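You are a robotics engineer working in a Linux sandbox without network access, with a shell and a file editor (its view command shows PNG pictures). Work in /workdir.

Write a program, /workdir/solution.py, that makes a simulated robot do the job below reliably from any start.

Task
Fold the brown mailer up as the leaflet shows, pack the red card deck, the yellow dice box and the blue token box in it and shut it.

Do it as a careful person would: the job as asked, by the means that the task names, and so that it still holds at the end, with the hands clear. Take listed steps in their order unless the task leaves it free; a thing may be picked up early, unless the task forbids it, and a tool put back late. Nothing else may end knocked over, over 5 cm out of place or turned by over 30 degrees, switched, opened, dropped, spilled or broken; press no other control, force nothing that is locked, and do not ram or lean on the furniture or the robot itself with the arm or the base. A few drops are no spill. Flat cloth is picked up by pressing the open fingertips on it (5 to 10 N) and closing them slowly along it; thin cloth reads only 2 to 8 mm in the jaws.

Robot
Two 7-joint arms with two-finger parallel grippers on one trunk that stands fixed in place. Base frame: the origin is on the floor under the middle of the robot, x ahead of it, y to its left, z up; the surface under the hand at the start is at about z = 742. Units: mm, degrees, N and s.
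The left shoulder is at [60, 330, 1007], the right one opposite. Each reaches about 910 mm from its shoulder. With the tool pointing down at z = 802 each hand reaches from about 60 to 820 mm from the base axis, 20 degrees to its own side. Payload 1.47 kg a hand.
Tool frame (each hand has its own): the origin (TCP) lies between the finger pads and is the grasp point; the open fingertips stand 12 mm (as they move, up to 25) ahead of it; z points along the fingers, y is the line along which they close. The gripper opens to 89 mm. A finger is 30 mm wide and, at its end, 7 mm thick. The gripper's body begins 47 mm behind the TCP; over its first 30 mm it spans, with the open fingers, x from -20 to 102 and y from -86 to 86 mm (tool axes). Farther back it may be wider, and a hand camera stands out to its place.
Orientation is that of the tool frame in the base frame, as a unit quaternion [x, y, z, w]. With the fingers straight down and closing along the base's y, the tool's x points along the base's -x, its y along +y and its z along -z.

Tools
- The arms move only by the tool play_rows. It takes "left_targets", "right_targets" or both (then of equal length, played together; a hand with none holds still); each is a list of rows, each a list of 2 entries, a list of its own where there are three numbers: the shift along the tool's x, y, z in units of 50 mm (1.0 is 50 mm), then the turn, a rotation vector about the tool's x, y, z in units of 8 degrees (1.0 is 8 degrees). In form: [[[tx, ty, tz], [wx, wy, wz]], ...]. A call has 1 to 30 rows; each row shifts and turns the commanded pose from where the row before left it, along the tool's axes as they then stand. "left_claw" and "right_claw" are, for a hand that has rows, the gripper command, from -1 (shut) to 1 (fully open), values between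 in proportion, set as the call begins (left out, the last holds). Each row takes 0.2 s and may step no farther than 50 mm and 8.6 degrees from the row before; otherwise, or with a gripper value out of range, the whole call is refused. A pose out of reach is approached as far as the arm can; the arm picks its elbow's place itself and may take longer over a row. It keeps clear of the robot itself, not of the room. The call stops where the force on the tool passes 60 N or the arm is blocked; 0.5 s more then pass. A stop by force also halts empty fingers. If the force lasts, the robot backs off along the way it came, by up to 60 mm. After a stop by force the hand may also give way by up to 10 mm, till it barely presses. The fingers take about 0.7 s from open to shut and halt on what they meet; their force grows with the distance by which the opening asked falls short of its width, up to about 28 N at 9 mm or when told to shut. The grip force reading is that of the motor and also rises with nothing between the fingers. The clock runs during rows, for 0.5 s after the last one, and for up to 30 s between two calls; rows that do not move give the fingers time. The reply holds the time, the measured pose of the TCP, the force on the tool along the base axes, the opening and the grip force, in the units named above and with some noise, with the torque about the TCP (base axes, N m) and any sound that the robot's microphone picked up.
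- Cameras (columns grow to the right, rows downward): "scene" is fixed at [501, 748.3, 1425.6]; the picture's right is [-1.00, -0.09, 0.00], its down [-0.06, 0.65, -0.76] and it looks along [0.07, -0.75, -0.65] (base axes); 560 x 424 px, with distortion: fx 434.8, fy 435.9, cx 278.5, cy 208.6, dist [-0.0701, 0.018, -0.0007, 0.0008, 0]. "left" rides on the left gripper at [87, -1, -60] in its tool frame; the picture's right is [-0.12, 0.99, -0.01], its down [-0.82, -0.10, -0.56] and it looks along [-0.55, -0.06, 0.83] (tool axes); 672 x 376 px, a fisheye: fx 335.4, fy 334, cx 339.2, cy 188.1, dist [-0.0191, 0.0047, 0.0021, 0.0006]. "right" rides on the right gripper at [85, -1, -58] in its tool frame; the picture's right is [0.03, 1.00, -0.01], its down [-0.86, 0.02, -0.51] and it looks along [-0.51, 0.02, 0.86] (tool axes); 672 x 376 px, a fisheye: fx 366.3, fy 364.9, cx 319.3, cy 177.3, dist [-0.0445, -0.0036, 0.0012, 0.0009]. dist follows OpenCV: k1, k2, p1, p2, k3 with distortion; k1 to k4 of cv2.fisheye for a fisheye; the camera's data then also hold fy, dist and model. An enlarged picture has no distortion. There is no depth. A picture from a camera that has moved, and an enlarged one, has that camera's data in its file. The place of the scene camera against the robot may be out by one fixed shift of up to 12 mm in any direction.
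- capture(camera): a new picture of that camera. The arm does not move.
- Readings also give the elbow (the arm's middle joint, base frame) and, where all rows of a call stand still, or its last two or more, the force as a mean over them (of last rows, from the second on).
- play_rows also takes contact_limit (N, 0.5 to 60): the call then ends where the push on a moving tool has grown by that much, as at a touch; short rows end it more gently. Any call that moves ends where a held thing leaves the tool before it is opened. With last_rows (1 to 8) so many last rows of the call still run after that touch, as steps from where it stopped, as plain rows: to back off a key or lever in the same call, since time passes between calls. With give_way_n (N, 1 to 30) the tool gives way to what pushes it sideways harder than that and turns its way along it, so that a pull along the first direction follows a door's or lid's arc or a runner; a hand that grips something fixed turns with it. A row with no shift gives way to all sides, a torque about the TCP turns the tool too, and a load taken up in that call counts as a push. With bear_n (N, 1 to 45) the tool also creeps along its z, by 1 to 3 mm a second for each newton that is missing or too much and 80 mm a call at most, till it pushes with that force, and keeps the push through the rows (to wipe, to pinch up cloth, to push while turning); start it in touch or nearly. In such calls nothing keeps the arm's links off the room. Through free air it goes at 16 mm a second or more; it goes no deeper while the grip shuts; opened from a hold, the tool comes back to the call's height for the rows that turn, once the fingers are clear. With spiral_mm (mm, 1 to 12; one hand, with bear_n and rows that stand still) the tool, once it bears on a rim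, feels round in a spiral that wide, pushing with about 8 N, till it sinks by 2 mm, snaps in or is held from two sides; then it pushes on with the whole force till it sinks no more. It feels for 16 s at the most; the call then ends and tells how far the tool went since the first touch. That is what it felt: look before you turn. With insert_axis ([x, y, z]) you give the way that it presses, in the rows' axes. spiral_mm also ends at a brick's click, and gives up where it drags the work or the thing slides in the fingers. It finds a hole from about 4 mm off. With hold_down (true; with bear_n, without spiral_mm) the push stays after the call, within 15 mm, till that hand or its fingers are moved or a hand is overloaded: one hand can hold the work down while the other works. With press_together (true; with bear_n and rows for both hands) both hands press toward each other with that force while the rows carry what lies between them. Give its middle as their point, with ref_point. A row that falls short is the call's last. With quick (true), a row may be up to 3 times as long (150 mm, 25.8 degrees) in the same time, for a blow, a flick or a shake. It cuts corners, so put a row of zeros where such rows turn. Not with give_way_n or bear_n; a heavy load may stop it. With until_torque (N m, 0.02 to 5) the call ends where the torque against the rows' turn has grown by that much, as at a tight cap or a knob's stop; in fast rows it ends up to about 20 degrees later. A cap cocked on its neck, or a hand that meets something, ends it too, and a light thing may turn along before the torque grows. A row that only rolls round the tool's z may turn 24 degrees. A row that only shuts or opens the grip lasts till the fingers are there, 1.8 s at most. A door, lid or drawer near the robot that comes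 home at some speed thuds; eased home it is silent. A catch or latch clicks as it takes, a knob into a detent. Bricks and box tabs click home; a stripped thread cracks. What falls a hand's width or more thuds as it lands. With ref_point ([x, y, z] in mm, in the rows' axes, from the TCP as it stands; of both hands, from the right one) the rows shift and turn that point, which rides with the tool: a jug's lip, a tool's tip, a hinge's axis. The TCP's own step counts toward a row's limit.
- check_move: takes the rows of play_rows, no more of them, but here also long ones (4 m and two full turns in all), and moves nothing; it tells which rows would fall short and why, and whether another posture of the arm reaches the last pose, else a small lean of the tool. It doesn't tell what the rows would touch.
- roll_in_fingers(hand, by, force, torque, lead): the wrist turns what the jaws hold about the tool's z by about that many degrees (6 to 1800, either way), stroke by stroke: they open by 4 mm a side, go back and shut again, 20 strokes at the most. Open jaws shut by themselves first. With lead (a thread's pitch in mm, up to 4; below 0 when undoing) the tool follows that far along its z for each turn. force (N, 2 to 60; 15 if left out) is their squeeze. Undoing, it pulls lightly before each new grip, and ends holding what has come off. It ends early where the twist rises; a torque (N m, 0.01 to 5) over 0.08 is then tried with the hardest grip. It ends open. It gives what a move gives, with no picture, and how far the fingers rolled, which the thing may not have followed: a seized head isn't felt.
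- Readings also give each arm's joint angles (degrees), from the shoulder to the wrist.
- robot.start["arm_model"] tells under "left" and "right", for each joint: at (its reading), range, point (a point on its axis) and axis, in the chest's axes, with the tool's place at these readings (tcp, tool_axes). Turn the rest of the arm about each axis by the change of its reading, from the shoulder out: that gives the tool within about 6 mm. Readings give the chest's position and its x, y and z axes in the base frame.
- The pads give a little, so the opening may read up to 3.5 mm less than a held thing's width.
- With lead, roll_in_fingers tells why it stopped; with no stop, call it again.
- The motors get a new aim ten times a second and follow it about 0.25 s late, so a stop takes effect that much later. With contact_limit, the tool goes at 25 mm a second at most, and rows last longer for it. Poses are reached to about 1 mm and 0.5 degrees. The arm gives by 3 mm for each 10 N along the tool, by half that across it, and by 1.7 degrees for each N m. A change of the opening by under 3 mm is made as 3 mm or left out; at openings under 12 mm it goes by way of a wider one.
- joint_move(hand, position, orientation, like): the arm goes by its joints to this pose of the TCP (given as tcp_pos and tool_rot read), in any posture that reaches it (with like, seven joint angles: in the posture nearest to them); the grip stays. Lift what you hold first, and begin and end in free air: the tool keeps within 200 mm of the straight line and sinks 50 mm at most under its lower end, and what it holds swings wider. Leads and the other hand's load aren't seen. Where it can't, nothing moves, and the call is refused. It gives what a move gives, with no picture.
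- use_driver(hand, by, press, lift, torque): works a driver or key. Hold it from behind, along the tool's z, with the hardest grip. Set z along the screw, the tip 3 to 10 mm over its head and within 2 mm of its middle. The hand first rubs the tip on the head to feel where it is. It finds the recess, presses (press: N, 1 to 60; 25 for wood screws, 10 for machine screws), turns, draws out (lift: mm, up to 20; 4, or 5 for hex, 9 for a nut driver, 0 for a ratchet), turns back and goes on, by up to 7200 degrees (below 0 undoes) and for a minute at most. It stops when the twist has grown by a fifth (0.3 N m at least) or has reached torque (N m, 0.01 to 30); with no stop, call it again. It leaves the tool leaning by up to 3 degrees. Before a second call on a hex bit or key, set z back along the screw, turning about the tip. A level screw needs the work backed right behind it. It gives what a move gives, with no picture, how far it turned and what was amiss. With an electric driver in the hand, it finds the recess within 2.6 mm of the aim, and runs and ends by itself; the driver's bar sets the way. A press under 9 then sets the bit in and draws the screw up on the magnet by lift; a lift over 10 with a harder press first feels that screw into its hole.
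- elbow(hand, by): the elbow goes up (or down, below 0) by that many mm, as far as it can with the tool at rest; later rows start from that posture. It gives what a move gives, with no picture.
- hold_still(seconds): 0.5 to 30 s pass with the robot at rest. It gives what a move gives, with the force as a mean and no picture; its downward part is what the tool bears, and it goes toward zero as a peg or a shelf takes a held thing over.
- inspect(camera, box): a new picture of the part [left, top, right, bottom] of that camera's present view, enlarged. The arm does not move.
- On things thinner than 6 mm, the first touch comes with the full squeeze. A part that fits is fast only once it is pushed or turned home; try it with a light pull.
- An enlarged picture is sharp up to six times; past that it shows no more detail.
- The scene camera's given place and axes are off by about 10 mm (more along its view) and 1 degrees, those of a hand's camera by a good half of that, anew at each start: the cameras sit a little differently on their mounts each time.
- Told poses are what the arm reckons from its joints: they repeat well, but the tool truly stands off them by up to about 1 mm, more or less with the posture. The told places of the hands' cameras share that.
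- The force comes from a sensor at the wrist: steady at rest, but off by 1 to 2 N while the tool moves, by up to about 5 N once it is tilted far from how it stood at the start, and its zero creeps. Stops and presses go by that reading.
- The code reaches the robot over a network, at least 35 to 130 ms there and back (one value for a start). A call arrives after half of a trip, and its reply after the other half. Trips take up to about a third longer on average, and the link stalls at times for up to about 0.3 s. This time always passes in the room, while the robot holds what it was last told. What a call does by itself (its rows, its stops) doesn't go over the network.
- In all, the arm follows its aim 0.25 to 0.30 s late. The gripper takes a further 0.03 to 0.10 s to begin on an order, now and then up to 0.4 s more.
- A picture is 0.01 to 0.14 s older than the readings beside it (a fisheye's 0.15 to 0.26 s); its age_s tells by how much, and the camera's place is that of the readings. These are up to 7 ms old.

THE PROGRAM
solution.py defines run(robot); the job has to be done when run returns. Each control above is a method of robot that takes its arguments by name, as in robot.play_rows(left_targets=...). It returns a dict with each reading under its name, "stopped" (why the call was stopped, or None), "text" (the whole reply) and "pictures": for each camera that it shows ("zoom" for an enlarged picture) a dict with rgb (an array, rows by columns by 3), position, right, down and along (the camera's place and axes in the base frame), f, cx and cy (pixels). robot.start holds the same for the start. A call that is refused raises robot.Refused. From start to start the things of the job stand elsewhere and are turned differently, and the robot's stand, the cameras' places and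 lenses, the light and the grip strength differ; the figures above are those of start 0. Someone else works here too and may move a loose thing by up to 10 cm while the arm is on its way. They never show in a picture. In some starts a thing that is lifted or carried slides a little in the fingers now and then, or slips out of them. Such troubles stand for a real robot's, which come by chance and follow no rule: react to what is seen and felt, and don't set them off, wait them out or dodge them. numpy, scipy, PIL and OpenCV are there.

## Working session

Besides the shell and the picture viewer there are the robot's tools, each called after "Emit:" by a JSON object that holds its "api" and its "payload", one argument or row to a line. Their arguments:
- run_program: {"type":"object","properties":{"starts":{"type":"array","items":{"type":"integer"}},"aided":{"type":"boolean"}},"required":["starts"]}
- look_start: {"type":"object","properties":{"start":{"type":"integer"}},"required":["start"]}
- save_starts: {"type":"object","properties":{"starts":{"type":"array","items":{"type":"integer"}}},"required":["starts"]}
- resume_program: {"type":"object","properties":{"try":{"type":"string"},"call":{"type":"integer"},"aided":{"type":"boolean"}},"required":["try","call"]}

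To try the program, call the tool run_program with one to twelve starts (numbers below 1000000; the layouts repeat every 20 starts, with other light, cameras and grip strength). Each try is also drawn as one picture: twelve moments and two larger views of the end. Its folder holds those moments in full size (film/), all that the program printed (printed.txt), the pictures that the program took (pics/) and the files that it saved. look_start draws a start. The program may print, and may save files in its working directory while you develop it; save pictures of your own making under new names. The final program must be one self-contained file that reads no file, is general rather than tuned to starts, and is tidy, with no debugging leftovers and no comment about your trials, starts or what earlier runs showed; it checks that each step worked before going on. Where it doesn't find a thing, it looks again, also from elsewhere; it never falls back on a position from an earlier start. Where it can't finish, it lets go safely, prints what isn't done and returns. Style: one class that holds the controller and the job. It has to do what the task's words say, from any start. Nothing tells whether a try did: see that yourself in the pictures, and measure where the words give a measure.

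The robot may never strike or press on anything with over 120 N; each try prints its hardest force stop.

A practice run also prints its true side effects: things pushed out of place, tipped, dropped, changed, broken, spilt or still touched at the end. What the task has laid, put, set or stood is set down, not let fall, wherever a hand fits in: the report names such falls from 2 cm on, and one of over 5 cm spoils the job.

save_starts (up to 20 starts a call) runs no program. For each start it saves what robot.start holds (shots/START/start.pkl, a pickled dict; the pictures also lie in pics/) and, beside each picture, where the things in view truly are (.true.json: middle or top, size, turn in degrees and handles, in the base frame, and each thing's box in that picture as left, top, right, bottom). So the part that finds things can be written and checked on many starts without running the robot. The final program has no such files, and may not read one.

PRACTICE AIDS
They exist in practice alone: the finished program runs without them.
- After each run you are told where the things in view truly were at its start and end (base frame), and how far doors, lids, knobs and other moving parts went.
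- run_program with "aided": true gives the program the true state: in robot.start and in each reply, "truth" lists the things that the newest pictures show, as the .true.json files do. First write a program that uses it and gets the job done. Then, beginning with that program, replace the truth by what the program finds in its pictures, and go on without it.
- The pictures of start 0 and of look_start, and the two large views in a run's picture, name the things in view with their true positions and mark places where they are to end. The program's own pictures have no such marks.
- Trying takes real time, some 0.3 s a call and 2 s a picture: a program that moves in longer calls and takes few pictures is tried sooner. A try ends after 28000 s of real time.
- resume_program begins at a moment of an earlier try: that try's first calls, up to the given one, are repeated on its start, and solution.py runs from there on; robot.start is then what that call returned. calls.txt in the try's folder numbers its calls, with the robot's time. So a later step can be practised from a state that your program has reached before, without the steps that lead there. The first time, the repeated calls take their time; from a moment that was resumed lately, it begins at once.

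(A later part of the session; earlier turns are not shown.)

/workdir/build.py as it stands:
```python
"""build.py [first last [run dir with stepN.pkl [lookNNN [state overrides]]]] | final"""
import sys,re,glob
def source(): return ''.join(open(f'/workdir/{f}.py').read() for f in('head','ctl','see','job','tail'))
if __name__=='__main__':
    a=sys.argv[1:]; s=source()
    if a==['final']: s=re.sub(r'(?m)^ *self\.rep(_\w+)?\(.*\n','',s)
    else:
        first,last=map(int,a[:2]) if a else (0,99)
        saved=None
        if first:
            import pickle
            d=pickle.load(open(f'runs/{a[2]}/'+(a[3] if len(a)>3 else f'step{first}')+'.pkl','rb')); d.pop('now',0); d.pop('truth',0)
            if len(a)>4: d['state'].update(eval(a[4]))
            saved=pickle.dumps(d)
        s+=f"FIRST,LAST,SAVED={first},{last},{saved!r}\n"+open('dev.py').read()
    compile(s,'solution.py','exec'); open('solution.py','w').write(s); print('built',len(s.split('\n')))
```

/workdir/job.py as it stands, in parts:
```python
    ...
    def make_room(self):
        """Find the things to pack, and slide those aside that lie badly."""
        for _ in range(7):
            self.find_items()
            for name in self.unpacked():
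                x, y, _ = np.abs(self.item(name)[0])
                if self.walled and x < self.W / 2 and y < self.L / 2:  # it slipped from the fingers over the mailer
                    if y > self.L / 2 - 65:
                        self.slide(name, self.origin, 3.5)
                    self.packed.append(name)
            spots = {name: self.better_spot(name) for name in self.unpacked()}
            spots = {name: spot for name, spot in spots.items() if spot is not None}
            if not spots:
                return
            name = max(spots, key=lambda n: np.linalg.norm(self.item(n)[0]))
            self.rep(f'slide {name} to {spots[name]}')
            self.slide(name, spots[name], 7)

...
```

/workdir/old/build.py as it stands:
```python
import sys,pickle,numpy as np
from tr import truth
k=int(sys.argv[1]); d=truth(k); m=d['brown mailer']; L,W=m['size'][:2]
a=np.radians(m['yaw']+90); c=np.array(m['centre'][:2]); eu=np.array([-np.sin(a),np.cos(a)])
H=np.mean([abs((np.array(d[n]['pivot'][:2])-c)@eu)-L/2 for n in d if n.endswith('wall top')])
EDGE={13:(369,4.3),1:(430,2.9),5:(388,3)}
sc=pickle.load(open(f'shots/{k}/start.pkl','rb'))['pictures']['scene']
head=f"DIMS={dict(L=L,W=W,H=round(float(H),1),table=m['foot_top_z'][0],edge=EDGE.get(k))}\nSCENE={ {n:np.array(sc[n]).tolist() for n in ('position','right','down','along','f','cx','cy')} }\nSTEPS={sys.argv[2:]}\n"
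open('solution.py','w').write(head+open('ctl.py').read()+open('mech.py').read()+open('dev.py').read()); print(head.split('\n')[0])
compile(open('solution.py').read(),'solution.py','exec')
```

Emit:
{"api": "run_program", "payload": {
  "starts": [20,16,11,22],
  "aided": true
}}

```text
start 20: the program ran to its end; ended at 154 s after 98 calls; force stops 0; side effects: none; picture: runs/063_start20/film.png
truly, at the start (base frame, mm): brown mailer middle [495.0, 3.0, 743.0], turned -50.0 degrees; red card deck middle [476.0, 301.0, 750.0], turned -136.0 degrees; brown mailer inside top [498.0, 5.0, 745.0], turned -50.0 degrees; yellow dice box middle [572.0, -310.0, 750.0], turned -157.0 degrees; blue token box middle [754.0, -122.0, 749.0], turned -141.0 degrees; brown mailer right front ear middle [499.0, -153.0, 743.0], turned to -0.0 degrees (shut 90.0, open 0.0); brown mailer left outer wall middle [408.0, 108.0, 743.0], turned to -0.0 degrees (shut 90.0, open 0.0); brown mailer left back ear middle [490.0, 158.0, 743.0], turned to 0.0 degrees (shut 90.0, open 0.0); brown mailer left wall top middle [383.0, 138.0, 743.0], turned to 0.0 degrees (shut 90.0, open 0.0); brown mailer left inner wall middle [358.0, 168.0, 743.0], turned to 0.0 degrees (shut 90.0, open 0.0); brown mailer front wall middle [420.0, -59.0, 743.0], turned to 0.0 degrees (shut 90.0, open 0.0); brown mailer left front ear middle [343.0, 37.0, 743.0], turned to -0.0 degrees (shut 90.0, open 0.0); brown mailer back wall middle [569.0, 64.0, 743.0], turned to -0.0 degrees (shut 90.0, open 0.0); brown mailer left lid wing middle [569.0, 213.0, 743.0], turned to 0.0 degrees (shut 90.0, open 0.0); brown mailer right outer wall middle [581.0, -102.0, 743.0], turned to -0.0 degrees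 (shut 90.0, open 0.0); brown mailer right wall top middle [606.0, -133.0, 743.0], turned to 0.0 degrees (shut 90.0, open 0.0)
truly, at the end (base frame, mm): brown mailer middle [456.0, 1.0, 743.0], turned -79.0 degrees; red card deck middle [621.0, 348.0, 750.0], turned -136.0 degrees; brown mailer inside top [460.0, 2.0, 745.0], turned -79.0 degrees; yellow dice box middle [572.0, -310.0, 750.0], turned -157.0 degrees; blue token box middle [732.0, -276.0, 749.0], turned -141.0 degrees; brown mailer right front ear middle [403.0, -127.0, 779.0], turned to -43.4 degrees (shut 90.0, open 0.0); brown mailer left front ear middle [358.0, 100.0, 779.0], turned to -43.4 degrees (shut 90.0, open 0.0); brown mailer left inner wall middle [414.0, 212.0, 743.0], turned to 0.1 degrees (shut 90.0, open 0.0); brown mailer left wall top middle [422.0, 174.0, 743.0], turned to -0.1 degrees (shut 90.0, open 0.0); brown mailer left outer wall middle [429.0, 135.0, 743.0], turned to 0.1 degrees (shut 90.0, open 0.0); brown mailer right inner wall middle [498.0, -209.0, 744.0], turned to -0.0 degrees (shut 90.0, open 0.0); brown mailer right wall top middle [490.0, -171.0, 743.0], turned to -0.0 degrees (shut 90.0, open 0.0); brown mailer right outer wall middle [482.0, -132.0, 743.0], turned to 0.3 degrees (shut 90.0, open 0.0); brown mailer front wall middle [399.0, -10.0, 779.0], turned to 94.3 degrees (shut 90.0, open 0.0); brown mailer left back ear middle [525.0, 141.0, 743.0], turned to 0.1 degrees (shut 90.0, open 0.0); brown mailer right back ear middle [573.0, -101.0, 743.0], turned to 0.4 degrees (shut 90.0, open 0.0)
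truly, parts that move: brown mailer right front ear turns from 90 (shut) to 0 (open) degrees: -0 at the start, -78.8 to -0 on the way, -43.4 at the end; brown mailer left outer wall turns from 90 (shut) to 0 (open) degrees: -0 at the start, -0 to 0.3 on the way, 0.1 at the end; brown mailer left back ear turns from 90 (shut) to 0 (open) degrees: 0 at the start, 0 to 0.1 on the way, 0.1 at the end; brown mailer left wall top turns from 90 (shut) to 0 (open) degrees: 0 at the start, -0.1 to 0 on the way, -0.1 at the end; brown mailer left inner wall turns from 90 (shut) to 0 (open) degrees: 0 at the start, 0 to 0.1 on the way, 0.1 at the end; brown mailer front wall turns from 90 (shut) to 0 (open) degrees: 0 at the start, 0 to 162 on the way, 94.3 at the end; brown mailer left front ear turns from 90 (shut) to 0 (open) degrees: -0 at the start, -78.9 to -0 on the way, -43.4 at the end; brown mailer back wall turns from 90 (shut) to 0 (open) degrees: -0 at the start, -0 to -0 on the way, -0 at the end
cpu 9

start 16: the program ran to its end; ended at 150 s after 98 calls; force stops 0; side effects: none; picture: runs/063_start16/film.png
truly, at the start (base frame, mm): brown mailer middle [499.0, -126.0, 736.0], turned -89.0 degrees; red card deck middle [664.0, 124.0, 743.0], turned 80.0 degrees; brown mailer inside top [503.0, -126.0, 738.0], turned -89.0 degrees; yellow dice box middle [532.0, -520.0, 743.0], turned -47.0 degrees; blue token box middle [397.0, -498.0, 743.0], turned 50.0 degrees; brown mailer left outer wall middle [496.0, 10.0, 736.0], turned to -0.0 degrees (shut 90.0, open 0.0); brown mailer left wall top middle [496.0, 51.0, 736.0], turned to 0.0 degrees (shut 90.0, open 0.0); brown mailer left front ear middle [402.0, -6.0, 736.0], turned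 to -0.0 degrees (shut 90.0, open 0.0); brown mailer left inner wall middle [495.0, 91.0, 736.0], turned to 0.0 degrees (shut 90.0, open 0.0); brown mailer left back ear middle [592.0, -3.0, 736.0], turned to 0.0 degrees (shut 90.0, open 0.0); brown mailer front wall middle [403.0, -128.0, 736.0], turned to -0.0 degrees (shut 90.0, open 0.0); brown mailer back wall middle [596.0, -124.0, 736.0], turned to -0.0 degrees (shut 90.0, open 0.0); brown mailer left lid wing middle [688.0, -7.0, 736.0], turned to 0.0 degrees (shut 90.0, open 0.0); brown mailer right front ear middle [406.0, -249.0, 736.0], turned to -0.0 degrees (shut 90.0, open 0.0); brown mailer right inner wall middle [503.0, -343.0, 736.0], turned to 0.0 degrees (shut 90.0, open 0.0); brown mailer right wall top middle [502.0, -303.0, 736.0], turned to 0.0 degrees (shut 90.0, open 0.0)
truly, at the end (base frame, mm): brown mailer middle [453.0, -121.0, 736.0], turned -102.0 degrees; red card deck middle [690.0, 138.0, 743.0], turned 75.0 degrees; brown mailer inside top [457.0, -122.0, 738.0], turned -102.0 degrees; yellow dice box middle [619.0, -473.0, 743.0], turned -47.0 degrees; blue token box middle [397.0, -498.0, 743.0], turned 50.0 degrees; brown mailer left front ear middle [404.0, 6.0, 774.0], turned to -43.5 degrees (shut 90.0, open 0.0); brown mailer right front ear middle [357.0, -218.0, 774.0], turned to -43.5 degrees (shut 90.0, open 0.0); brown mailer right inner wall middle [408.0, -334.0, 737.0], turned to 0.0 degrees (shut 90.0, open 0.0); brown mailer right wall top middle [416.0, -294.0, 737.0], turned to 0.0 degrees (shut 90.0, open 0.0); brown mailer right outer wall middle [425.0, -254.0, 737.0], turned to 0.0 degrees (shut 90.0, open 0.0); brown mailer left wall top middle [490.0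, 52.0, 737.0], turned to 0.0 degrees (shut 90.0, open 0.0); brown mailer left inner wall middle [498.0, 91.0, 737.0], turned to 0.0 degrees (shut 90.0, open 0.0); brown mailer left outer wall middle [481.0, 12.0, 736.0], turned to -0.0 degrees (shut 90.0, open 0.0); brown mailer front wall middle [398.0, -110.0, 774.0], turned to 94.6 degrees (shut 90.0, open 0.0); brown mailer right back ear middle [521.0, -260.0, 737.0], turned to 0.0 degrees (shut 90.0, open 0.0); brown mailer left back ear middle [571.0, -22.0, 737.0], turned to 0.0 degrees (shut 90.0, open 0.0)
truly, parts that move: brown mailer left outer wall turns from 90 (shut) to 0 (open) degrees: -0 at the start, -0 to -0 on the way, -0 at the end; brown mailer left wall top turns from 90 (shut) to 0 (open) degrees: 0 at the start, 0 to 0 on the way, 0 at the end; brown mailer left front ear turns from 90 (shut) to 0 (open) degrees: -0 at the start, -78.8 to -0 on the way, -43.5 at the end; brown mailer left inner wall turns from 90 (shut) to 0 (open) degrees: 0 at the start, 0 to 0 on the way, 0 at the end; brown mailer left back ear turns from 90 (shut) to 0 (open) degrees: 0 at the start, 0 to 0 on the way, 0 at the end; brown mailer front wall turns from 90 (shut) to 0 (open) degrees: -0 at the start, -0 to 162.1 on the way, 94.6 at the end; brown mailer back wall turns from 90 (shut) to 0 (open) degrees: -0 at the start, -0 to -0 on the way, 0 at the end; brown mailer left lid wing turns from 90 (shut) to 0 (open) degrees: 0 at the start, 0 to 0 on the way, 0 at the end
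cpu 9

start 11: the program ran to its end; ended at 138 s after 85 calls; force stops 0; side effects: none; picture: runs/063_start11/film.png
truly, at the start (base frame, mm): brown mailer middle [588.0, -18.0, 738.0], turned -118.0 degrees; red card deck middle [704.0, 298.0, 744.0], turned 112.0 degrees; brown mailer inside top [591.0, -20.0, 739.0], turned -118.0 degrees; yellow dice box middle [849.0, -301.0, 744.0], turned 179.0 degrees; blue token box middle [671.0, -403.0, 745.0], turned 51.0 degrees; brown mailer left front ear middle [565.0, 125.0, 738.0], turned to -0.0 degrees (shut 90.0, open 0.0); brown mailer front wall middle [509.0, 24.0, 738.0], turned to 0.0 degrees (shut 90.0, open 0.0); brown mailer right inner wall middle [490.0, -201.0, 738.0], turned to 0.0 degrees (shut 90.0, open 0.0); brown mailer right wall top middle [508.0, -167.0, 738.0], turned to 0.0 degrees (shut 90.0, open 0.0); brown mailer left outer wall middle [649.0, 97.0, 738.0], turned to -0.0 degrees (shut 90.0, open 0.0); brown mailer right outer wall middle [527.0, -133.0, 738.0], turned to -0.0 degrees (shut 90.0, open 0.0); brown mailer right front ear middle [456.0, -78.0, 738.0], turned to -0.0 degrees (shut 90.0, open 0.0); brown mailer left wall top middle [668.0, 131.0, 738.0], turned to 0.0 degrees (shut 90.0, open 0.0); brown mailer left inner wall middle [686.0, 165.0, 738.0], turned to 0.0 degrees (shut 90.0, open 0.0); brown mailer right back ear middle [612.0, -161.0, 738.0], turned to 0.0 degrees (shut 90.0, open 0.0); brown mailer left back ear middle [720.0, 42.0, 738.0], turned to 0.0 degrees (shut 90.0, open 0.0)
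truly, at the end (base frame, mm): brown mailer middle [535.0, -16.0, 738.0], turned -93.0 degrees; red card deck middle [704.0, 298.0, 744.0], turned 112.0 degrees; brown mailer inside top [538.0, -16.0, 739.0], turned -93.0 degrees; yellow dice box middle [763.0, -286.0, 744.0], turned 179.0 degrees; blue token box middle [671.0, -403.0, 745.0], turned 51.0 degrees; brown mailer left front ear middle [472.0, 96.0, 773.0], turned to -43.5 degrees (shut 90.0, open 0.0); brown mailer right front ear middle [462.0, -121.0, 773.0], turned to -43.5 degrees (shut 90.0, open 0.0); brown mailer right inner wall middle [525.0, -223.0, 738.0], turned to -0.0 degrees (shut 90.0, open 0.0); brown mailer right wall top middle [527.0, -185.0, 738.0], turned to 0.1 degrees (shut 90.0, open 0.0); brown mailer left inner wall middle [545.0, 192.0, 738.0], turned to 0.0 degrees (shut 90.0, open 0.0); brown mailer left wall top middle [543.0, 153.0, 738.0], turned to 0.0 degrees (shut 90.0, open 0.0); brown mailer right outer wall middle [529.0, -146.0, 738.0], turned to 0.0 degrees (shut 90.0, open 0.0); brown mailer left outer wall middle [541.0, 114.0, 738.0], turned to -0.0 degrees (shut 90.0, open 0.0); brown mailer front wall middle [484.0, -13.0, 773.0], turned to 94.3 degrees (shut 90.0, open 0.0); brown mailer right back ear middle [617.0, -135.0, 738.0], turned to 0.0 degrees (shut 90.0, open 0.0); brown mailer left back ear middle [628.0, 95.0, 738.0], turned to 0.0 degrees (shut 90.0, open 0.0)
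truly, parts that move: brown mailer left front ear turns from 90 (shut) to 0 (open) degrees: -0 at the start, -78.9 to -0 on the way, -43.5 at the end; brown mailer front wall turns from 90 (shut) to 0 (open) degrees: 0 at the start, 0 to 161.7 on the way, 94.3 at the end; brown mailer right inner wall turns from 90 (shut) to 0 (open) degrees: 0 at the start, 0 to 0 on the way, -0 at the end; brown mailer right wall top turns from 90 (shut) to 0 (open) degrees: 0 at the start, 0 to 0.1 on the way, 0.1 at the end; brown mailer left outer wall turns from 90 (shut) to 0 (open) degrees: -0 at the start, -0 to -0 on the way, -0 at the end; brown mailer right outer wall turns from 90 (shut) to 0 (open) degrees: -0 at the start, -0 to -0 on the way, 0 at the end; brown mailer right front ear turns from 90 (shut) to 0 (open) degrees: -0 at the start, -78.9 to -0 on the way, -43.5 at the end; brown mailer left wall top turns from 90 (shut) to 0 (open) degrees: 0 at the start, 0 to 0 on the way, 0 at the end
cpu 8

start 22: the program ran to its end; ended at 136 s after 85 calls; force stops 0; side effects: none; picture: runs/063_start22/film.png
truly, at the start (base frame, mm): brown mailer middle [563.0, 63.0, 735.0], turned -58.0 degrees; red card deck middle [647.0, -353.0, 742.0], turned 108.0 degrees; brown mailer inside top [567.0, 65.0, 737.0], turned -58.0 degrees; yellow dice box middle [644.0, -247.0, 742.0], turned 19.0 degrees; blue token box middle [672.0, 356.0, 742.0], turned -144.0 degrees; brown mailer left inner wall middle [452.0, 239.0, 735.0], turned to 0.0 degrees (shut 90.0, open 0.0); brown mailer left wall top middle [471.0, 209.0, 735.0], turned to 0.0 degrees (shut 90.0, open 0.0); brown mailer left outer wall middle [490.0, 179.0, 735.0], turned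 to -0.0 degrees (shut 90.0, open 0.0); brown mailer left front ear middle [420.0, 122.0, 735.0], turned to -0.0 degrees (shut 90.0, open 0.0); brown mailer right front ear middle [555.0, -92.0, 735.0], turned to -0.0 degrees (shut 90.0, open 0.0); brown mailer right inner wall middle [675.0, -114.0, 735.0], turned to 0.0 degrees (shut 90.0, open 0.0); book middle [722.0, -533.0, 851.0], turned -116.0 degrees; brown mailer left back ear middle [572.0, 217.0, 735.0], turned to 0.0 degrees (shut 90.0, open 0.0); brown mailer right wall top middle [656.0, -84.0, 735.0], turned to 0.0 degrees (shut 90.0, open 0.0); brown mailer right outer wall middle [636.0, -53.0, 735.0], turned to -0.0 degrees (shut 90.0, open 0.0); brown mailer front wall middle [487.0, 14.0, 735.0], turned to 0.0 degrees (shut 90.0, open 0.0)
truly, at the end (base frame, mm): brown mailer middle [472.0, 60.0, 735.0], turned -73.0 degrees; red card deck middle [647.0, -353.0, 742.0], turned 108.0 degrees; brown mailer inside top [476.0, 61.0, 737.0], turned -73.0 degrees; yellow dice box middle [644.0, -247.0, 742.0], turned 19.0 degrees; blue token box middle [696.0, 377.0, 742.0], turned -144.0 degrees; brown mailer right front ear middle [436.0, -76.0, 768.0], turned to -43.5 degrees (shut 90.0, open 0.0); brown mailer left front ear middle [367.0, 153.0, 768.0], turned to -43.5 degrees (shut 90.0, open 0.0); brown mailer left inner wall middle [412.0, 260.0, 736.0], turned to -0.0 degrees (shut 90.0, open 0.0); brown mailer left wall top middle [422.0, 225.0, 736.0], turned to -0.0 degrees (shut 90.0, open 0.0); brown mailer left outer wall middle [433.0, 191.0, 736.0], turned to 0.4 degrees (shut 90.0, open 0.0); brown mailer right wall top middle [522.0, -106.0, 736.0], turned to 0.0 degrees (shut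 90.0, open 0.0); brown mailer right inner wall middle [533.0, -140.0, 736.0], turned to 0.0 degrees (shut 90.0, open 0.0); brown mailer right outer wall middle [512.0, -71.0, 736.0], turned to 0.2 degrees (shut 90.0, open 0.0); brown mailer front wall middle [419.0, 44.0, 768.0], turned to 94.3 degrees (shut 90.0, open 0.0); brown mailer left back ear middle [521.0, 206.0, 735.0], turned to 0.0 degrees (shut 90.0, open 0.0); brown mailer left lid wing middle [610.0, 223.0, 735.0], turned to 0.0 degrees (shut 90.0, open 0.0)
truly, parts that move: brown mailer left inner wall turns from 90 (shut) to 0 (open) degrees: 0 at the start, 0 to 0 on the way, -0 at the end; brown mailer left wall top turns from 90 (shut) to 0 (open) degrees: 0 at the start, 0 to 0 on the way, -0 at the end; brown mailer left outer wall turns from 90 (shut) to 0 (open) degrees: -0 at the start, -0 to 0.6 on the way, 0.4 at the end; brown mailer left front ear turns from 90 (shut) to 0 (open) degrees: -0 at the start, -78.9 to -0 on the way, -43.5 at the end; brown mailer right front ear turns from 90 (shut) to 0 (open) degrees: -0 at the start, -78.9 to -0 on the way, -43.5 at the end; brown mailer right inner wall turns from 90 (shut) to 0 (open) degrees: 0 at the start, 0 to 0 on the way, 0 at the end; brown mailer left back ear turns from 90 (shut) to 0 (open) degrees: 0 at the start, 0 to 0 on the way, 0 at the end; brown mailer right wall top turns from 90 (shut) to 0 (open) degrees: 0 at the start, 0 to 0 on the way, 0 at the end
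cpu 8
```

```bash
cd /workdir && sed -n '9,13p;109,117p' runs/061_start19/log.txt | cut -c1-260; grep -h -E "on item|slid " runs/06[013]_start*/log.txt | grep -v "slide" | cut -c1-80; python3 sm.py 063 150 | head -30
```

```text
[38] items 1.00 yel err[-1.2  1.8 -0.2 -4.2 -1.4]
[40 60s] on item l:[187.6 357.9  14.1] f[-1.2  0.6  4.5] o0  M=[ 0.9 -0.8  1.3] 0 t0
   # 41 ['stopped in row 5 (left hand): the force on the tool passed its limit at 60 N (the readings are from ']
[41 61s] slid l:[213.7 337.6  14.4] f[-0.7  0.4  3.1] o0  M=[ 0.9 -0.8  1.3] 0 t0
[47 66s] LOOK 0.99 [ 479.  -238.1    4.7] err[-1.   0.9 -0.3]
[364 554s] on item l:[210.4 147.7  18.9] f[-1.6  0.   4.5] o0 LIW=94 LWT=86 L=-2 M=[ 0.5 -0.6  1.3] 0 t0
[365 559s] slid l:[ 10.8 254.6   4.2] f[ 2.8 -2.7  6.8] o0 LIW=94 LWT=86 L=-2 M=[ 0.5 -0.6  1.3] 0 t0
[371 566s] LOOK 0.97 [515.5 -69.3  -0.1] err[-0.5  0.7 -0.1] LWT=90(86) LIW=90(94)
[372] items 0.00 red err[-1.2  0.1 -0.4 -2.7 -2.4] yel err[ 0.3  0.6 -0.4 -3.3 -2.6] blu err[ 12.    1.8  89.5 -21.   -3.7]
[372 566s] slide yellow dice box to [525.  185.  731.7] LIW=94 LWT=86 L=-2 RIW=92 RWT=88 M=[ 0.5 -0.7  1.3] 0 t0
[376] items 1.00 yel err[-1.2  2.2 -0.1 -6.2 -3.8]
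[378 578s] on item l:[192.9 158.5  17.9] f[-1.9  0.1  4.5] o0 LIW=94 LWT=86 L=-2 M=[ 0.5 -0.7  1.3] 0 t0
[379 583s] slid l:[ 11.1 252.8   3.5] f[ 3.5 -2.5  7.3] o0 LIW=94 LWT=86 L=-2 M=[ 0.5 -0.7  1.3] 0 t0
[385 590s] LOOK 0.97 [515.5 -69.4  -0.1] err[-0.5  0.6 -0.1] LWT=90(86) LIW=90(94)
[40 59s] on item r:[ 360.9 -126.3   19.7] f[-1.  -0.5  3.7] o0  M=[-0.2  0.5  1.
[41 62s] slid r:[ 278.3 -154.4   19.7] f[1.5 0.7 6.4] o0  M=[-0.2  0.5  1.5] -0 
[40 59s] on item r:[  25.2 -394.4   15.1] f[-2.2 -0.1  5.1] o0  M=[ 0.  -0.5  1.
[41 62s] slid r:[ 114.2 -354.2   15.3] f[-3.1 -1.5  8.8] o0  M=[ 0.  -0.5  1. ] 
[54 77s] on item l:[169.5 246.4  16. ] f[-1.9  0.3  5.1] o0  M=[-0.  -0.7  1. ] 
[55 78s] slid l:[194.7 259.9  16.3] f[-2.9 -1.1  7.4] o0  M=[-0.  -0.7  1. ] -0 
[40 59s] on item r:[  26.4 -394.7   15.1] f[-2.1 -0.1  5.2] o0  M=[-0.1 -0.6  0.
[41 62s] slid r:[ 116.3 -346.    15.3] f[-0.5  0.6  7.9] o0  M=[-0.1 -0.6  0.9] 
[54 77s] on item l:[169.4 246.4  16.4] f[-2.   0.4  4.9] o0  M=[-0.  -0.9  0.9] 
[55 79s] slid l:[195.3 259.3  16.2] f[-2.3 -1.4  7.2] o0  M=[-0.  -0.9  0.9] -0 
[40 60s] on item l:[187.6 357.9  14.1] f[-1.2  0.6  4.5] o0  M=[ 0.9 -0.8  1.3] 
[41 61s] slid l:[213.7 337.6  14.4] f[-0.7  0.4  3.1] o0  M=[ 0.9 -0.8  1.3] 0 t
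[54 75s] on item l:[208.9 341.9  14.4] f[-0.8  0.5  4.5] o0  M=[ 0.9 -0.9  1.3] 
[55 77s] slid l:[274.7 292.   14.5] f[-2.2  1.4  7.2] o0  M=[ 0.9 -0.9  1.3] 0 t
[68 92s] on item l:[257.1 305.8  16.4] f[-0.9  0.5  4.1] o0  M=[ 0.9 -0.9  1.3] 
[69 93s] slid l:[275.3 293.1  16.2] f[-2.3  1.7  7.9] o0  M=[ 0.9 -0.9  1.3] 0 t
[82 108s] on item r:[  23.  -291.7   14.5] f[-2.2  0.6  4.9] o0  M=[ 0.9 -0.9  1
[83 110s] slid r:[  11.8 -327.    14.7] f[0.5 2.7 7. ] o0  M=[ 0.9 -0.9  1.3] 0 
[364 554s] on item l:[210.4 147.7  18.9] f[-1.6  0.   4.5] o0 LIW=94 LWT=86 L=-2
[365 559s] slid l:[ 10.8 254.6   4.2] f[ 2.8 -2.7  6.8] o0 LIW=94 LWT=86 L=-2 M=
[378 578s] on item l:[192.9 158.5  17.9] f[-1.9  0.1  4.5] o0 LIW=94 LWT=86 L=-2
[379 583s] slid l:[ 11.1 252.8   3.5] f[ 3.5 -2.5  7.3] o0 LIW=94 LWT=86 L=-2 M=
[40 59s] on item l:[175.7 241.9  15.4] f[-1.2  2.1  5.6] o0  M=[-0.4 -0.7  1.5] 
[41 62s] slid l:[316.7 185.8  15.1] f[-3.1  1.5  8.2] o0  M=[-0.4 -0.7  1.5] 0 t
[54 77s] on item r:[ 120.  -260.8    5.4] f[0.1 0.2 0.3] o0  M=[-0.4 -0.7  1.5] 
[55 80s] slid r:[   8.7 -361.7    2.5] f[2.2 2.9 6.3] o0  M=[-0.4 -0.7  1.5] 0 t
[68 95s] on item r:[ 195.9 -253.5   20. ] f[-1.4  0.6  4.4] o0  M=[-0.3 -0.9  1.
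[69 99s] slid r:[  19.9 -324.7   20.1] f[ 1.2 -0.7  6.2] o0  M=[-0.3 -0.9  1.5] 
[40 62s] on item l:[233.6 252.8  21.2] f[-0.7 -0.2  3.8] o0  M=[-0.2  0.6  1.8] 
[41 66s] slid l:[ 63.9 369.9   5.4] f[-0.4 -0.5  6.2] o0  M=[-0.2  0.6  1.8] 0 t
[54 81s] on item l:[139.2 316.7  18.1] f[-1.1 -0.1  4.5] o0  M=[-0.3  0.6  1.8] 
[55 84s] slid l:[ 65.1 369.   18.2] f[ 1.6 -1.5  6.2] o0  M=[-0.3  0.6  1.8] 0 t
[68 99s] on item r:[ -27.4 -334.3   16.1] f[-1.9 -0.1  5.4] o0  M=[-0.2  0.6  1.
[69 102s] slid r:[  63.  -391.6   15.8] f[0.7 0.2 6.5] o0  M=[-0.2  0.6  1.8] 0 
[82 117s] on item r:[ 117.6 -239.5   14. ] f[-1.5 -0.3  4.5] o0  M=[-0.3  0.5  1
[83 120s] slid r:[ 177.7 -278.7   13.8] f[-2.3  1.1  7.7] o0  M=[-0.3  0.5  1.8]
[40 58s] on item r:[-121.1 -366.7   15.2] f[-0.7 -0.1  4.8] o0  M=[-0.5 -0.9  2.
[41 61s] slid r:[ -60.1 -387.    15. ] f[-2.4  0.3  8.2] o0  M=[-0.5 -0.9  2. ] 
[40 58s] on item l:[220.2 318.8  19.5] f[-1.1 -0.   3.6] o0  M=[1.6 0.3 1.7] -0 
[41 61s] slid l:[135.6 352.7  19.5] f[ 1.7 -0.8  6.4] o0  M=[1.6 0.3 1.7] -0 t0
[54 76s] on item r:[ 180.  -287.3   14.1] f[-1.9 -1.3  4.8] o0  M=[1.6 0.4 1.7] 
[55 77s] slid r:[ 185.1 -317.9   13.9] f[-0.4  2.2  6.8] o0  M=[1.6 0.4 1.7] -0 
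[68 92s] on item r:[ 170.4 -172.5   13.9] f[-1.  -1.5  5. ] o0  M=[1.6 0.4 1.7] 
[69 97s] slid r:[  26.3 -357.1   14.3] f[ 0.7 -0.1  6.5] o0  M=[1.6 0.4 1.7] -0 
[387 578s] on item l:[215.5 144.   18.9] f[-0.8  0.3  4.4] o0 LIW=92 LWT=88 L=-5
[388 583s] slid l:[ 13.8 259.6  18.7] f[ 0.5 -0.1  6.1] o0 LIW=92 LWT=88 L=-5 M=
[40 60s] on item l:[192.3 255.   15.7] f[-1.4  0.4  4.6] o0  M=[0.1 0.5 1.1] 0 t
[41 61s] slid l:[206.2 279.8  15.4] f[-1.  -0.2  7.7] o0  M=[0.1 0.5 1.1] 0 t0
[54 77s] on item r:[ 135.3 -250.    19.6] f[-1.4  0.4  4.4] o0  M=[0.  0.4 1.1] 
[55 79s] slid r:[  84.1 -304.3   19.9] f[0.7 0.6 6.4] o0  M=[0.  0.4 1.1] 0 t0
[109 159s] on item r:[ 242.7 -265.4   18.4] f[-1.3 -0.2  4.6] o0 LFE=-43 RFE=-43
[110 162s] slid r:[ 196.5 -216.3   18.5] f[-0.1  0.3  7. ] o0 LFE=-43 RFE=-43 M=
[40 60s] on item r:[ 360.8 -126.    19.9] f[-1.2 -0.6  4.4] o0  M=[-0.3  0.4  1.
[41 62s] slid r:[ 278.  -154.    19.5] f[0.5 0.4 6.8] o0  M=[-0.3  0.4  1.6] 0 t
[40 59s] on item r:[  25.4 -393.3   15. ] f[-1.9  0.1  5.4] o0  M=[ 0.  -0.6  0.
[41 62s] slid r:[ 114.1 -347.8   15.2] f[-3.6 -1.2  8.9] o0  M=[ 0.  -0.6  0.9] 
[54 77s] on item l:[168.9 246.   16.1] f[-1.8  0.2  4.8] o0  M=[ 0.  -0.7  0.9] 
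[55 78s] slid l:[196.1 260.3  16.4] f[-1.7 -1.1  6.6] o0  M=[ 0.  -0.7  0.9] -0 
[40 59s] on item l:[174.9 243.5  15.1] f[-1.4  1.7  5.4] o0  M=[ 0.  -0.2  1.3] 
[41 63s] slid l:[317.4 187.5  15. ] f[-3.2  1.2  7.8] o0  M=[ 0.  -0.2  1.3] 0 t
[54 77s] on item r:[ 121.5 -261.2   17.7] f[-1.8  0.7  4. ] o0  M=[ 0.1 -0.1  1.
[55 81s] slid r:[   6.2 -366.3   17.6] f[-0.2 -1.1  7.4] o0  M=[ 0.1 -0.1  1.3] 
[40 60s] on item l:[246.9 188.7  14.6] f[-1.1  1.3  4.7] o0  M=[ 0.1 -1.9  0. ] 
[41 62s] slid l:[278.4 193.8  14.9] f[-1.4  0.8  7.3] o0  M=[ 0.1 -1.9  0. ] -0 
##### runs/063_start11
last [85 137s] LOOK 1.00 [534.7 -16.3 -2.6] err[-0.3 -0.3 0.4] FW=95 LFE=-44 RFE=-44 | slides 1 drags 1
##### runs/063_start16
last [98 149s] LOOK 0.99 [ 453.3 -120.8 -12. ] err[ 0.3 0.2 -0. ] FW=96 LFE=-44 RFE=-44 | slides 2 drags 1
##### runs/063_start20
last [98 154s] LOOK 0.99 [455.9 1.8 11.3] err[-0.1 0.8 0.3] FW=95 LFE=-44 RFE=-44 | slides 2 drags 1
##### runs/063_start22
last [85 135s] LOOK 0.96 [471.2 60.7 16.8] err[-0.8 0.7 -0.2] FW=94 LFE=-43 RFE=-44 | slides 1 drags 1
```

```bash
cd /workdir && sed -i 's/self.slide(name, spots\[name\], 7)/self.slide(name, spots[name], 11)/' job.py && python3 build.py
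```

```text
built 1594
```

Emit:
{"api": "run_program", "payload": {
  "starts": [28,29,30,31,32,33,35,37,38,39,22],
  "aided": true
}}

```text
start 28: the program ran to its end; ended at 737 s after 490 calls; force stops 0; side effects: none; picture: runs/064_start28/film.png
truly, at the start (base frame, mm): brown mailer middle [520.0, -38.0, 733.0], turned -122.0 degrees; red card deck middle [682.0, 248.0, 739.0], turned -121.0 degrees; brown mailer inside top [524.0, -40.0, 734.0], turned -122.0 degrees; yellow dice box middle [418.0, -390.0, 739.0], turned -47.0 degrees; blue token box middle [605.0, -364.0, 739.0], turned 143.0 degrees; canister middle [397.0, -588.0, 814.0], turned -68.0 degrees; brown mailer left front ear middle [502.0, 121.0, 733.0], turned to -0.0 degrees (shut 90.0, open 0.0); brown mailer right inner wall middle [404.0, -226.0, 733.0], turned to 0.0 degrees (shut 90.0, open 0.0); brown mailer front wall middle [435.0, 15.0, 733.0], turned to 0.0 degrees (shut 90.0, open 0.0); brown mailer right wall top middle [426.0, -191.0, 733.0], turned to 0.0 degrees (shut 90.0, open 0.0); brown mailer left outer wall middle [593.0, 81.0, 733.0], turned to -0.0 degrees (shut 90.0, open 0.0); brown mailer right back ear middle [539.0, -196.0, 733.0], turned to 0.0 degrees (shut 90.0, open 0.0); brown mailer left wall top middle [615.0, 116.0, 733.0], turned to 0.0 degrees (shut 90.0, open 0.0); brown mailer right outer wall middle [447.0, -156.0, 733.0], turned to -0.0 degrees (shut 90.0, open 0.0); brown mailer right lid wing middle [628.0, -243.0, 733.0], turned to 0.0 degrees (shut 90.0, open 0.0); brown mailer left inner wall middle [637.0, 150.0, 733.0], turned to 0.0 degrees (shut 90.0, open 0.0)
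truly, at the end (base frame, mm): brown mailer right wall top middle [497.0, -138.0, 809.0], turned to 85.7 degrees (shut 90.0, open 0.0); brown mailer left wall top middle [496.0, 57.0, 809.0], turned to 83.9 degrees (shut 90.0, open 0.0); brown mailer right lid wing middle [497.0, -127.0, 781.0], turned to 95.8 degrees (shut 90.0, open 0.0); brown mailer left lid wing middle [496.0, 47.0, 781.0], turned to 93.5 degrees (shut 90.0, open 0.0); brown mailer right outer wall middle [497.0, -141.0, 771.0], turned to 89.7 degrees (shut 90.0, open 0.0); brown mailer right inner wall middle [497.0, -134.0, 772.0], turned to 93.7 degrees (shut 90.0, open 0.0); brown mailer left outer wall middle [496.0, 61.0, 771.0], turned to 89.7 degrees (shut 90.0, open 0.0); brown mailer left inner wall middle [496.0, 54.0, 772.0], turned to 95.5 degrees (shut 90.0, open 0.0); brown mailer lid middle [497.0, -40.0, 809.0], turned to 88.3 degrees (shut 90.0, open 0.0); brown mailer tuck flap middle [437.0, -41.0, 776.0], turned to 91.4 degrees (shut 90.0, open 0.0); brown mailer front wall middle [434.0, -41.0, 770.0], turned to 89.3 degrees (shut 90.0, open 0.0); brown mailer back wall middle [558.0, -40.0, 771.0], turned to 91.0 degrees (shut 90.0, open 0.0); canister middle [397.0, -588.0, 814.0], turned -68.0 degrees
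truly, parts that move: brown mailer left front ear turns from 90 (shut) to 0 (open) degrees: -0 at the start, -78.9 to 154.5 on the way, 89.6 at the end; brown mailer right inner wall turns from 90 (shut) to 0 (open) degrees: 0 at the start, 0 to 110.6 on the way, 93.7 at the end; brown mailer front wall turns from 90 (shut) to 0 (open) degrees: 0 at the start, 0 to 162.1 on the way, 89.3 at the end; brown mailer right wall top turns from 90 (shut) to 0 (open) degrees: 0 at the start, -0.2 to 97.6 on the way, 85.7 at the end; brown mailer left outer wall turns from 90 (shut) to 0 (open) degrees: -0 at the start, -0.5 to 90.3 on the way, 89.7 at the end; brown mailer right back ear turns from 90 (shut) to 0 (open) degrees: 0 at the start, -32.7 to 147 on the way, 89.6 at the end; brown mailer left wall top turns from 90 (shut) to 0 (open) degrees: 0 at the start, 0 to 98.4 on the way, 83.9 at the end; brown mailer right outer wall turns from 90 (shut) to 0 (open) degrees: -0 at the start, -0 to 90.3 on the way, 89.7 at the end
cpu 30

start 29: the program ran to its end; ended at 623 s after 454 calls; force stops 1, the hardest at 62 N; side effects: none; picture: runs/064_start29/film.png
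truly, at the start (base frame, mm): brown mailer middle [496.0, -46.0, 733.0], turned -61.0 degrees; red card deck middle [672.0, 263.0, 739.0], turned 72.0 degrees; brown mailer inside top [500.0, -44.0, 734.0], turned -61.0 degrees; yellow dice box middle [515.0, -329.0, 739.0], turned -148.0 degrees; blue token box middle [707.0, -283.0, 739.0], turned 68.0 degrees; brown mailer left back ear middle [519.0, 102.0, 733.0], turned to 0.0 degrees (shut 90.0, open 0.0); brown mailer left outer wall middle [431.0, 71.0, 733.0], turned to -0.0 degrees (shut 90.0, open 0.0); brown mailer left wall top middle [411.0, 107.0, 733.0], turned to 0.0 degrees (shut 90.0, open 0.0); brown mailer back wall middle [578.0, 0.0, 733.0], turned to -0.0 degrees (shut 90.0, open 0.0); brown mailer left lid wing middle [602.0, 143.0, 733.0], turned to 0.0 degrees (shut 90.0, open 0.0); brown mailer left inner wall middle [391.0, 141.0, 733.0], turned to 0.0 degrees (shut 90.0, open 0.0); brown mailer left front ear middle [358.0, 12.0, 733.0], turned to -0.0 degrees (shut 90.0, open 0.0); brown mailer right front ear middle [474.0, -195.0, 733.0], turned to -0.0 degrees (shut 90.0, open 0.0); brown mailer lid middle [658.0, 44.0, 733.0], turned to -0.0 degrees (shut 90.0, open 0.0); brown mailer front wall middle [415.0, -92.0, 733.0], turned to -0.0 degrees (shut 90.0, open 0.0); brown mailer right wall top middle [582.0, -199.0, 733.0], turned to 0.0 degrees (shut 90.0, open 0.0)
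truly, at the end (base frame, mm): brown mailer middle [490.0, 24.0, 733.0], turned -90.0 degrees; red card deck middle [672.0, 263.0, 739.0], turned 72.0 degrees; brown mailer inside top [494.0, 24.0, 734.0], turned -90.0 degrees; yellow dice box middle [518.0, -407.0, 739.0], turned -148.0 degrees; blue token box middle [707.0, -283.0, 739.0], turned 68.0 degrees; brown mailer tuck flap middle [563.0, 24.0, 950.0], turned to 0.9 degrees (shut 90.0, open 0.0); brown mailer left lid wing middle [555.0, 137.0, 861.0], turned to 1.0 degrees (shut 90.0, open 0.0); brown mailer right lid wing middle [557.0, -90.0, 861.0], turned to -1.0 degrees (shut 90.0, open 0.0); brown mailer lid middle [556.0, 24.0, 862.0], turned to -1.3 degrees (shut 90.0, open 0.0); brown mailer right inner wall middle [491.0, -170.0, 801.0], turned to 1.2 degrees (shut 90.0, open 0.0); brown mailer left front ear middle [459.0, 117.0, 769.0], turned to 90.7 degrees (shut 90.0, open 0.0); brown mailer right wall top middle [491.0, -138.0, 777.0], turned to 1.1 degrees (shut 90.0, open 0.0); brown mailer left back ear middle [523.0, 120.0, 770.0], turned to 83.9 degrees (shut 90.0, open 0.0); brown mailer front wall middle [434.0, 23.0, 770.0], turned to 89.9 degrees (shut 90.0, open 0.0); brown mailer back wall middle [549.0, 24.0, 770.0], turned to 86.2 degrees (shut 90.0, open 0.0); brown mailer right outer wall middle [491.0, -104.0, 754.0], turned to 34.4 degrees (shut 90.0, open 0.0)
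truly, parts that move: brown mailer left back ear turns from 90 (shut) to 0 (open) degrees: 0 at the start, -30.2 to 144.6 on the way, 83.9 at the end; brown mailer left outer wall turns from 90 (shut) to 0 (open) degrees: -0 at the start, -0.1 to 0.3 on the way, 0.3 at the end; brown mailer left wall top turns from 90 (shut) to 0 (open) degrees: 0 at the start, 0 to 0.1 on the way, 0.1 at the end; brown mailer back wall turns from 90 (shut) to 0 (open) degrees: -0 at the start, -0 to 150 on the way, 86.2 at the end; brown mailer left lid wing turns from 90 (shut) to 0 (open) degrees: 0 at the start, 0 to 3 on the way, 1 at the end; brown mailer left inner wall turns from 90 (shut) to 0 (open) degrees: 0 at the start, 0 to 0.1 on the way, 0.1 at the end; brown mailer left front ear turns from 90 (shut) to 0 (open) degrees: -0 at the start, -72.9 to 155.1 on the way, 90.7 at the end; brown mailer right front ear turns from 90 (shut) to 0 (open) degrees: -0 at the start, -72.9 to 156 on the way, 91.1 at the end
TROUBLE 5 rolling the right side wall the right side wall does not lock
cpu 29

start 30: the program ran to its end; ended at 756 s after 502 calls; force stops 0; side effects: none; picture: runs/064_start30/film.png
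truly, at the start (base frame, mm): brown mailer middle [478.0, -56.0, 750.0], turned -97.0 degrees; red card deck middle [624.0, 282.0, 756.0], turned 87.0 degrees; brown mailer inside top [482.0, -56.0, 752.0], turned -97.0 degrees; yellow dice box middle [506.0, -480.0, 756.0], turned -95.0 degrees; blue token box middle [626.0, -348.0, 757.0], turned -141.0 degrees; brown mailer left wall top middle [499.0, 119.0, 750.0], turned to 0.0 degrees (shut 90.0, open 0.0); brown mailer left outer wall middle [494.0, 82.0, 750.0], turned to -0.0 degrees (shut 90.0, open 0.0); brown mailer left front ear middle [407.0, 79.0, 750.0], turned to -0.0 degrees (shut 90.0, open 0.0); brown mailer left inner wall middle [503.0, 155.0, 750.0], turned to 0.0 degrees (shut 90.0, open 0.0); brown mailer left back ear middle [579.0, 59.0, 750.0], turned to 0.0 degrees (shut 90.0, open 0.0); brown mailer front wall middle [391.0, -46.0, 750.0], turned to -0.0 degrees (shut 90.0, open 0.0); brown mailer right inner wall middle [454.0, -266.0, 750.0], turned to 0.0 degrees (shut 90.0, open 0.0); brown mailer right wall top middle [458.0, -230.0, 750.0], turned to 0.0 degrees (shut 90.0, open 0.0); brown mailer back wall middle [566.0, -66.0, 750.0], turned to -0.0 degrees (shut 90.0, open 0.0); brown mailer right outer wall middle [463.0, -193.0, 750.0], turned to -0.0 degrees (shut 90.0, open 0.0); brown mailer left lid wing middle [665.0, 42.0, 750.0], turned to 0.0 degrees (shut 90.0, open 0.0)
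truly, at the end (base frame, mm): brown mailer left wall top middle [489.0, 46.0, 818.0], turned to 85.6 degrees (shut 90.0, open 0.0); brown mailer right wall top middle [491.0, -156.0, 818.0], turned to 89.5 degrees (shut 90.0, open 0.0); brown mailer left lid wing middle [489.0, 37.0, 794.0], turned to 93.8 degrees (shut 90.0, open 0.0); brown mailer right lid wing middle [491.0, -146.0, 794.0], turned to 94.5 degrees (shut 90.0, open 0.0); brown mailer left outer wall middle [489.0, 50.0, 784.0], turned to 89.6 degrees (shut 90.0, open 0.0); brown mailer right outer wall middle [491.0, -160.0, 784.0], turned to 89.6 degrees (shut 90.0, open 0.0); brown mailer left inner wall middle [489.0, 43.0, 785.0], turned to 93.8 degrees (shut 90.0, open 0.0); brown mailer right inner wall middle [491.0, -152.0, 785.0], turned to 89.9 degrees (shut 90.0, open 0.0); brown mailer lid middle [490.0, -55.0, 819.0], turned to 88.0 degrees (shut 90.0, open 0.0); brown mailer tuck flap middle [438.0, -55.0, 789.0], turned to 91.6 degrees (shut 90.0, open 0.0); brown mailer front wall middle [435.0, -55.0, 784.0], turned to 89.2 degrees (shut 90.0, open 0.0); brown mailer back wall middle [543.0, -54.0, 784.0], turned to 91.1 degrees (shut 90.0, open 0.0)
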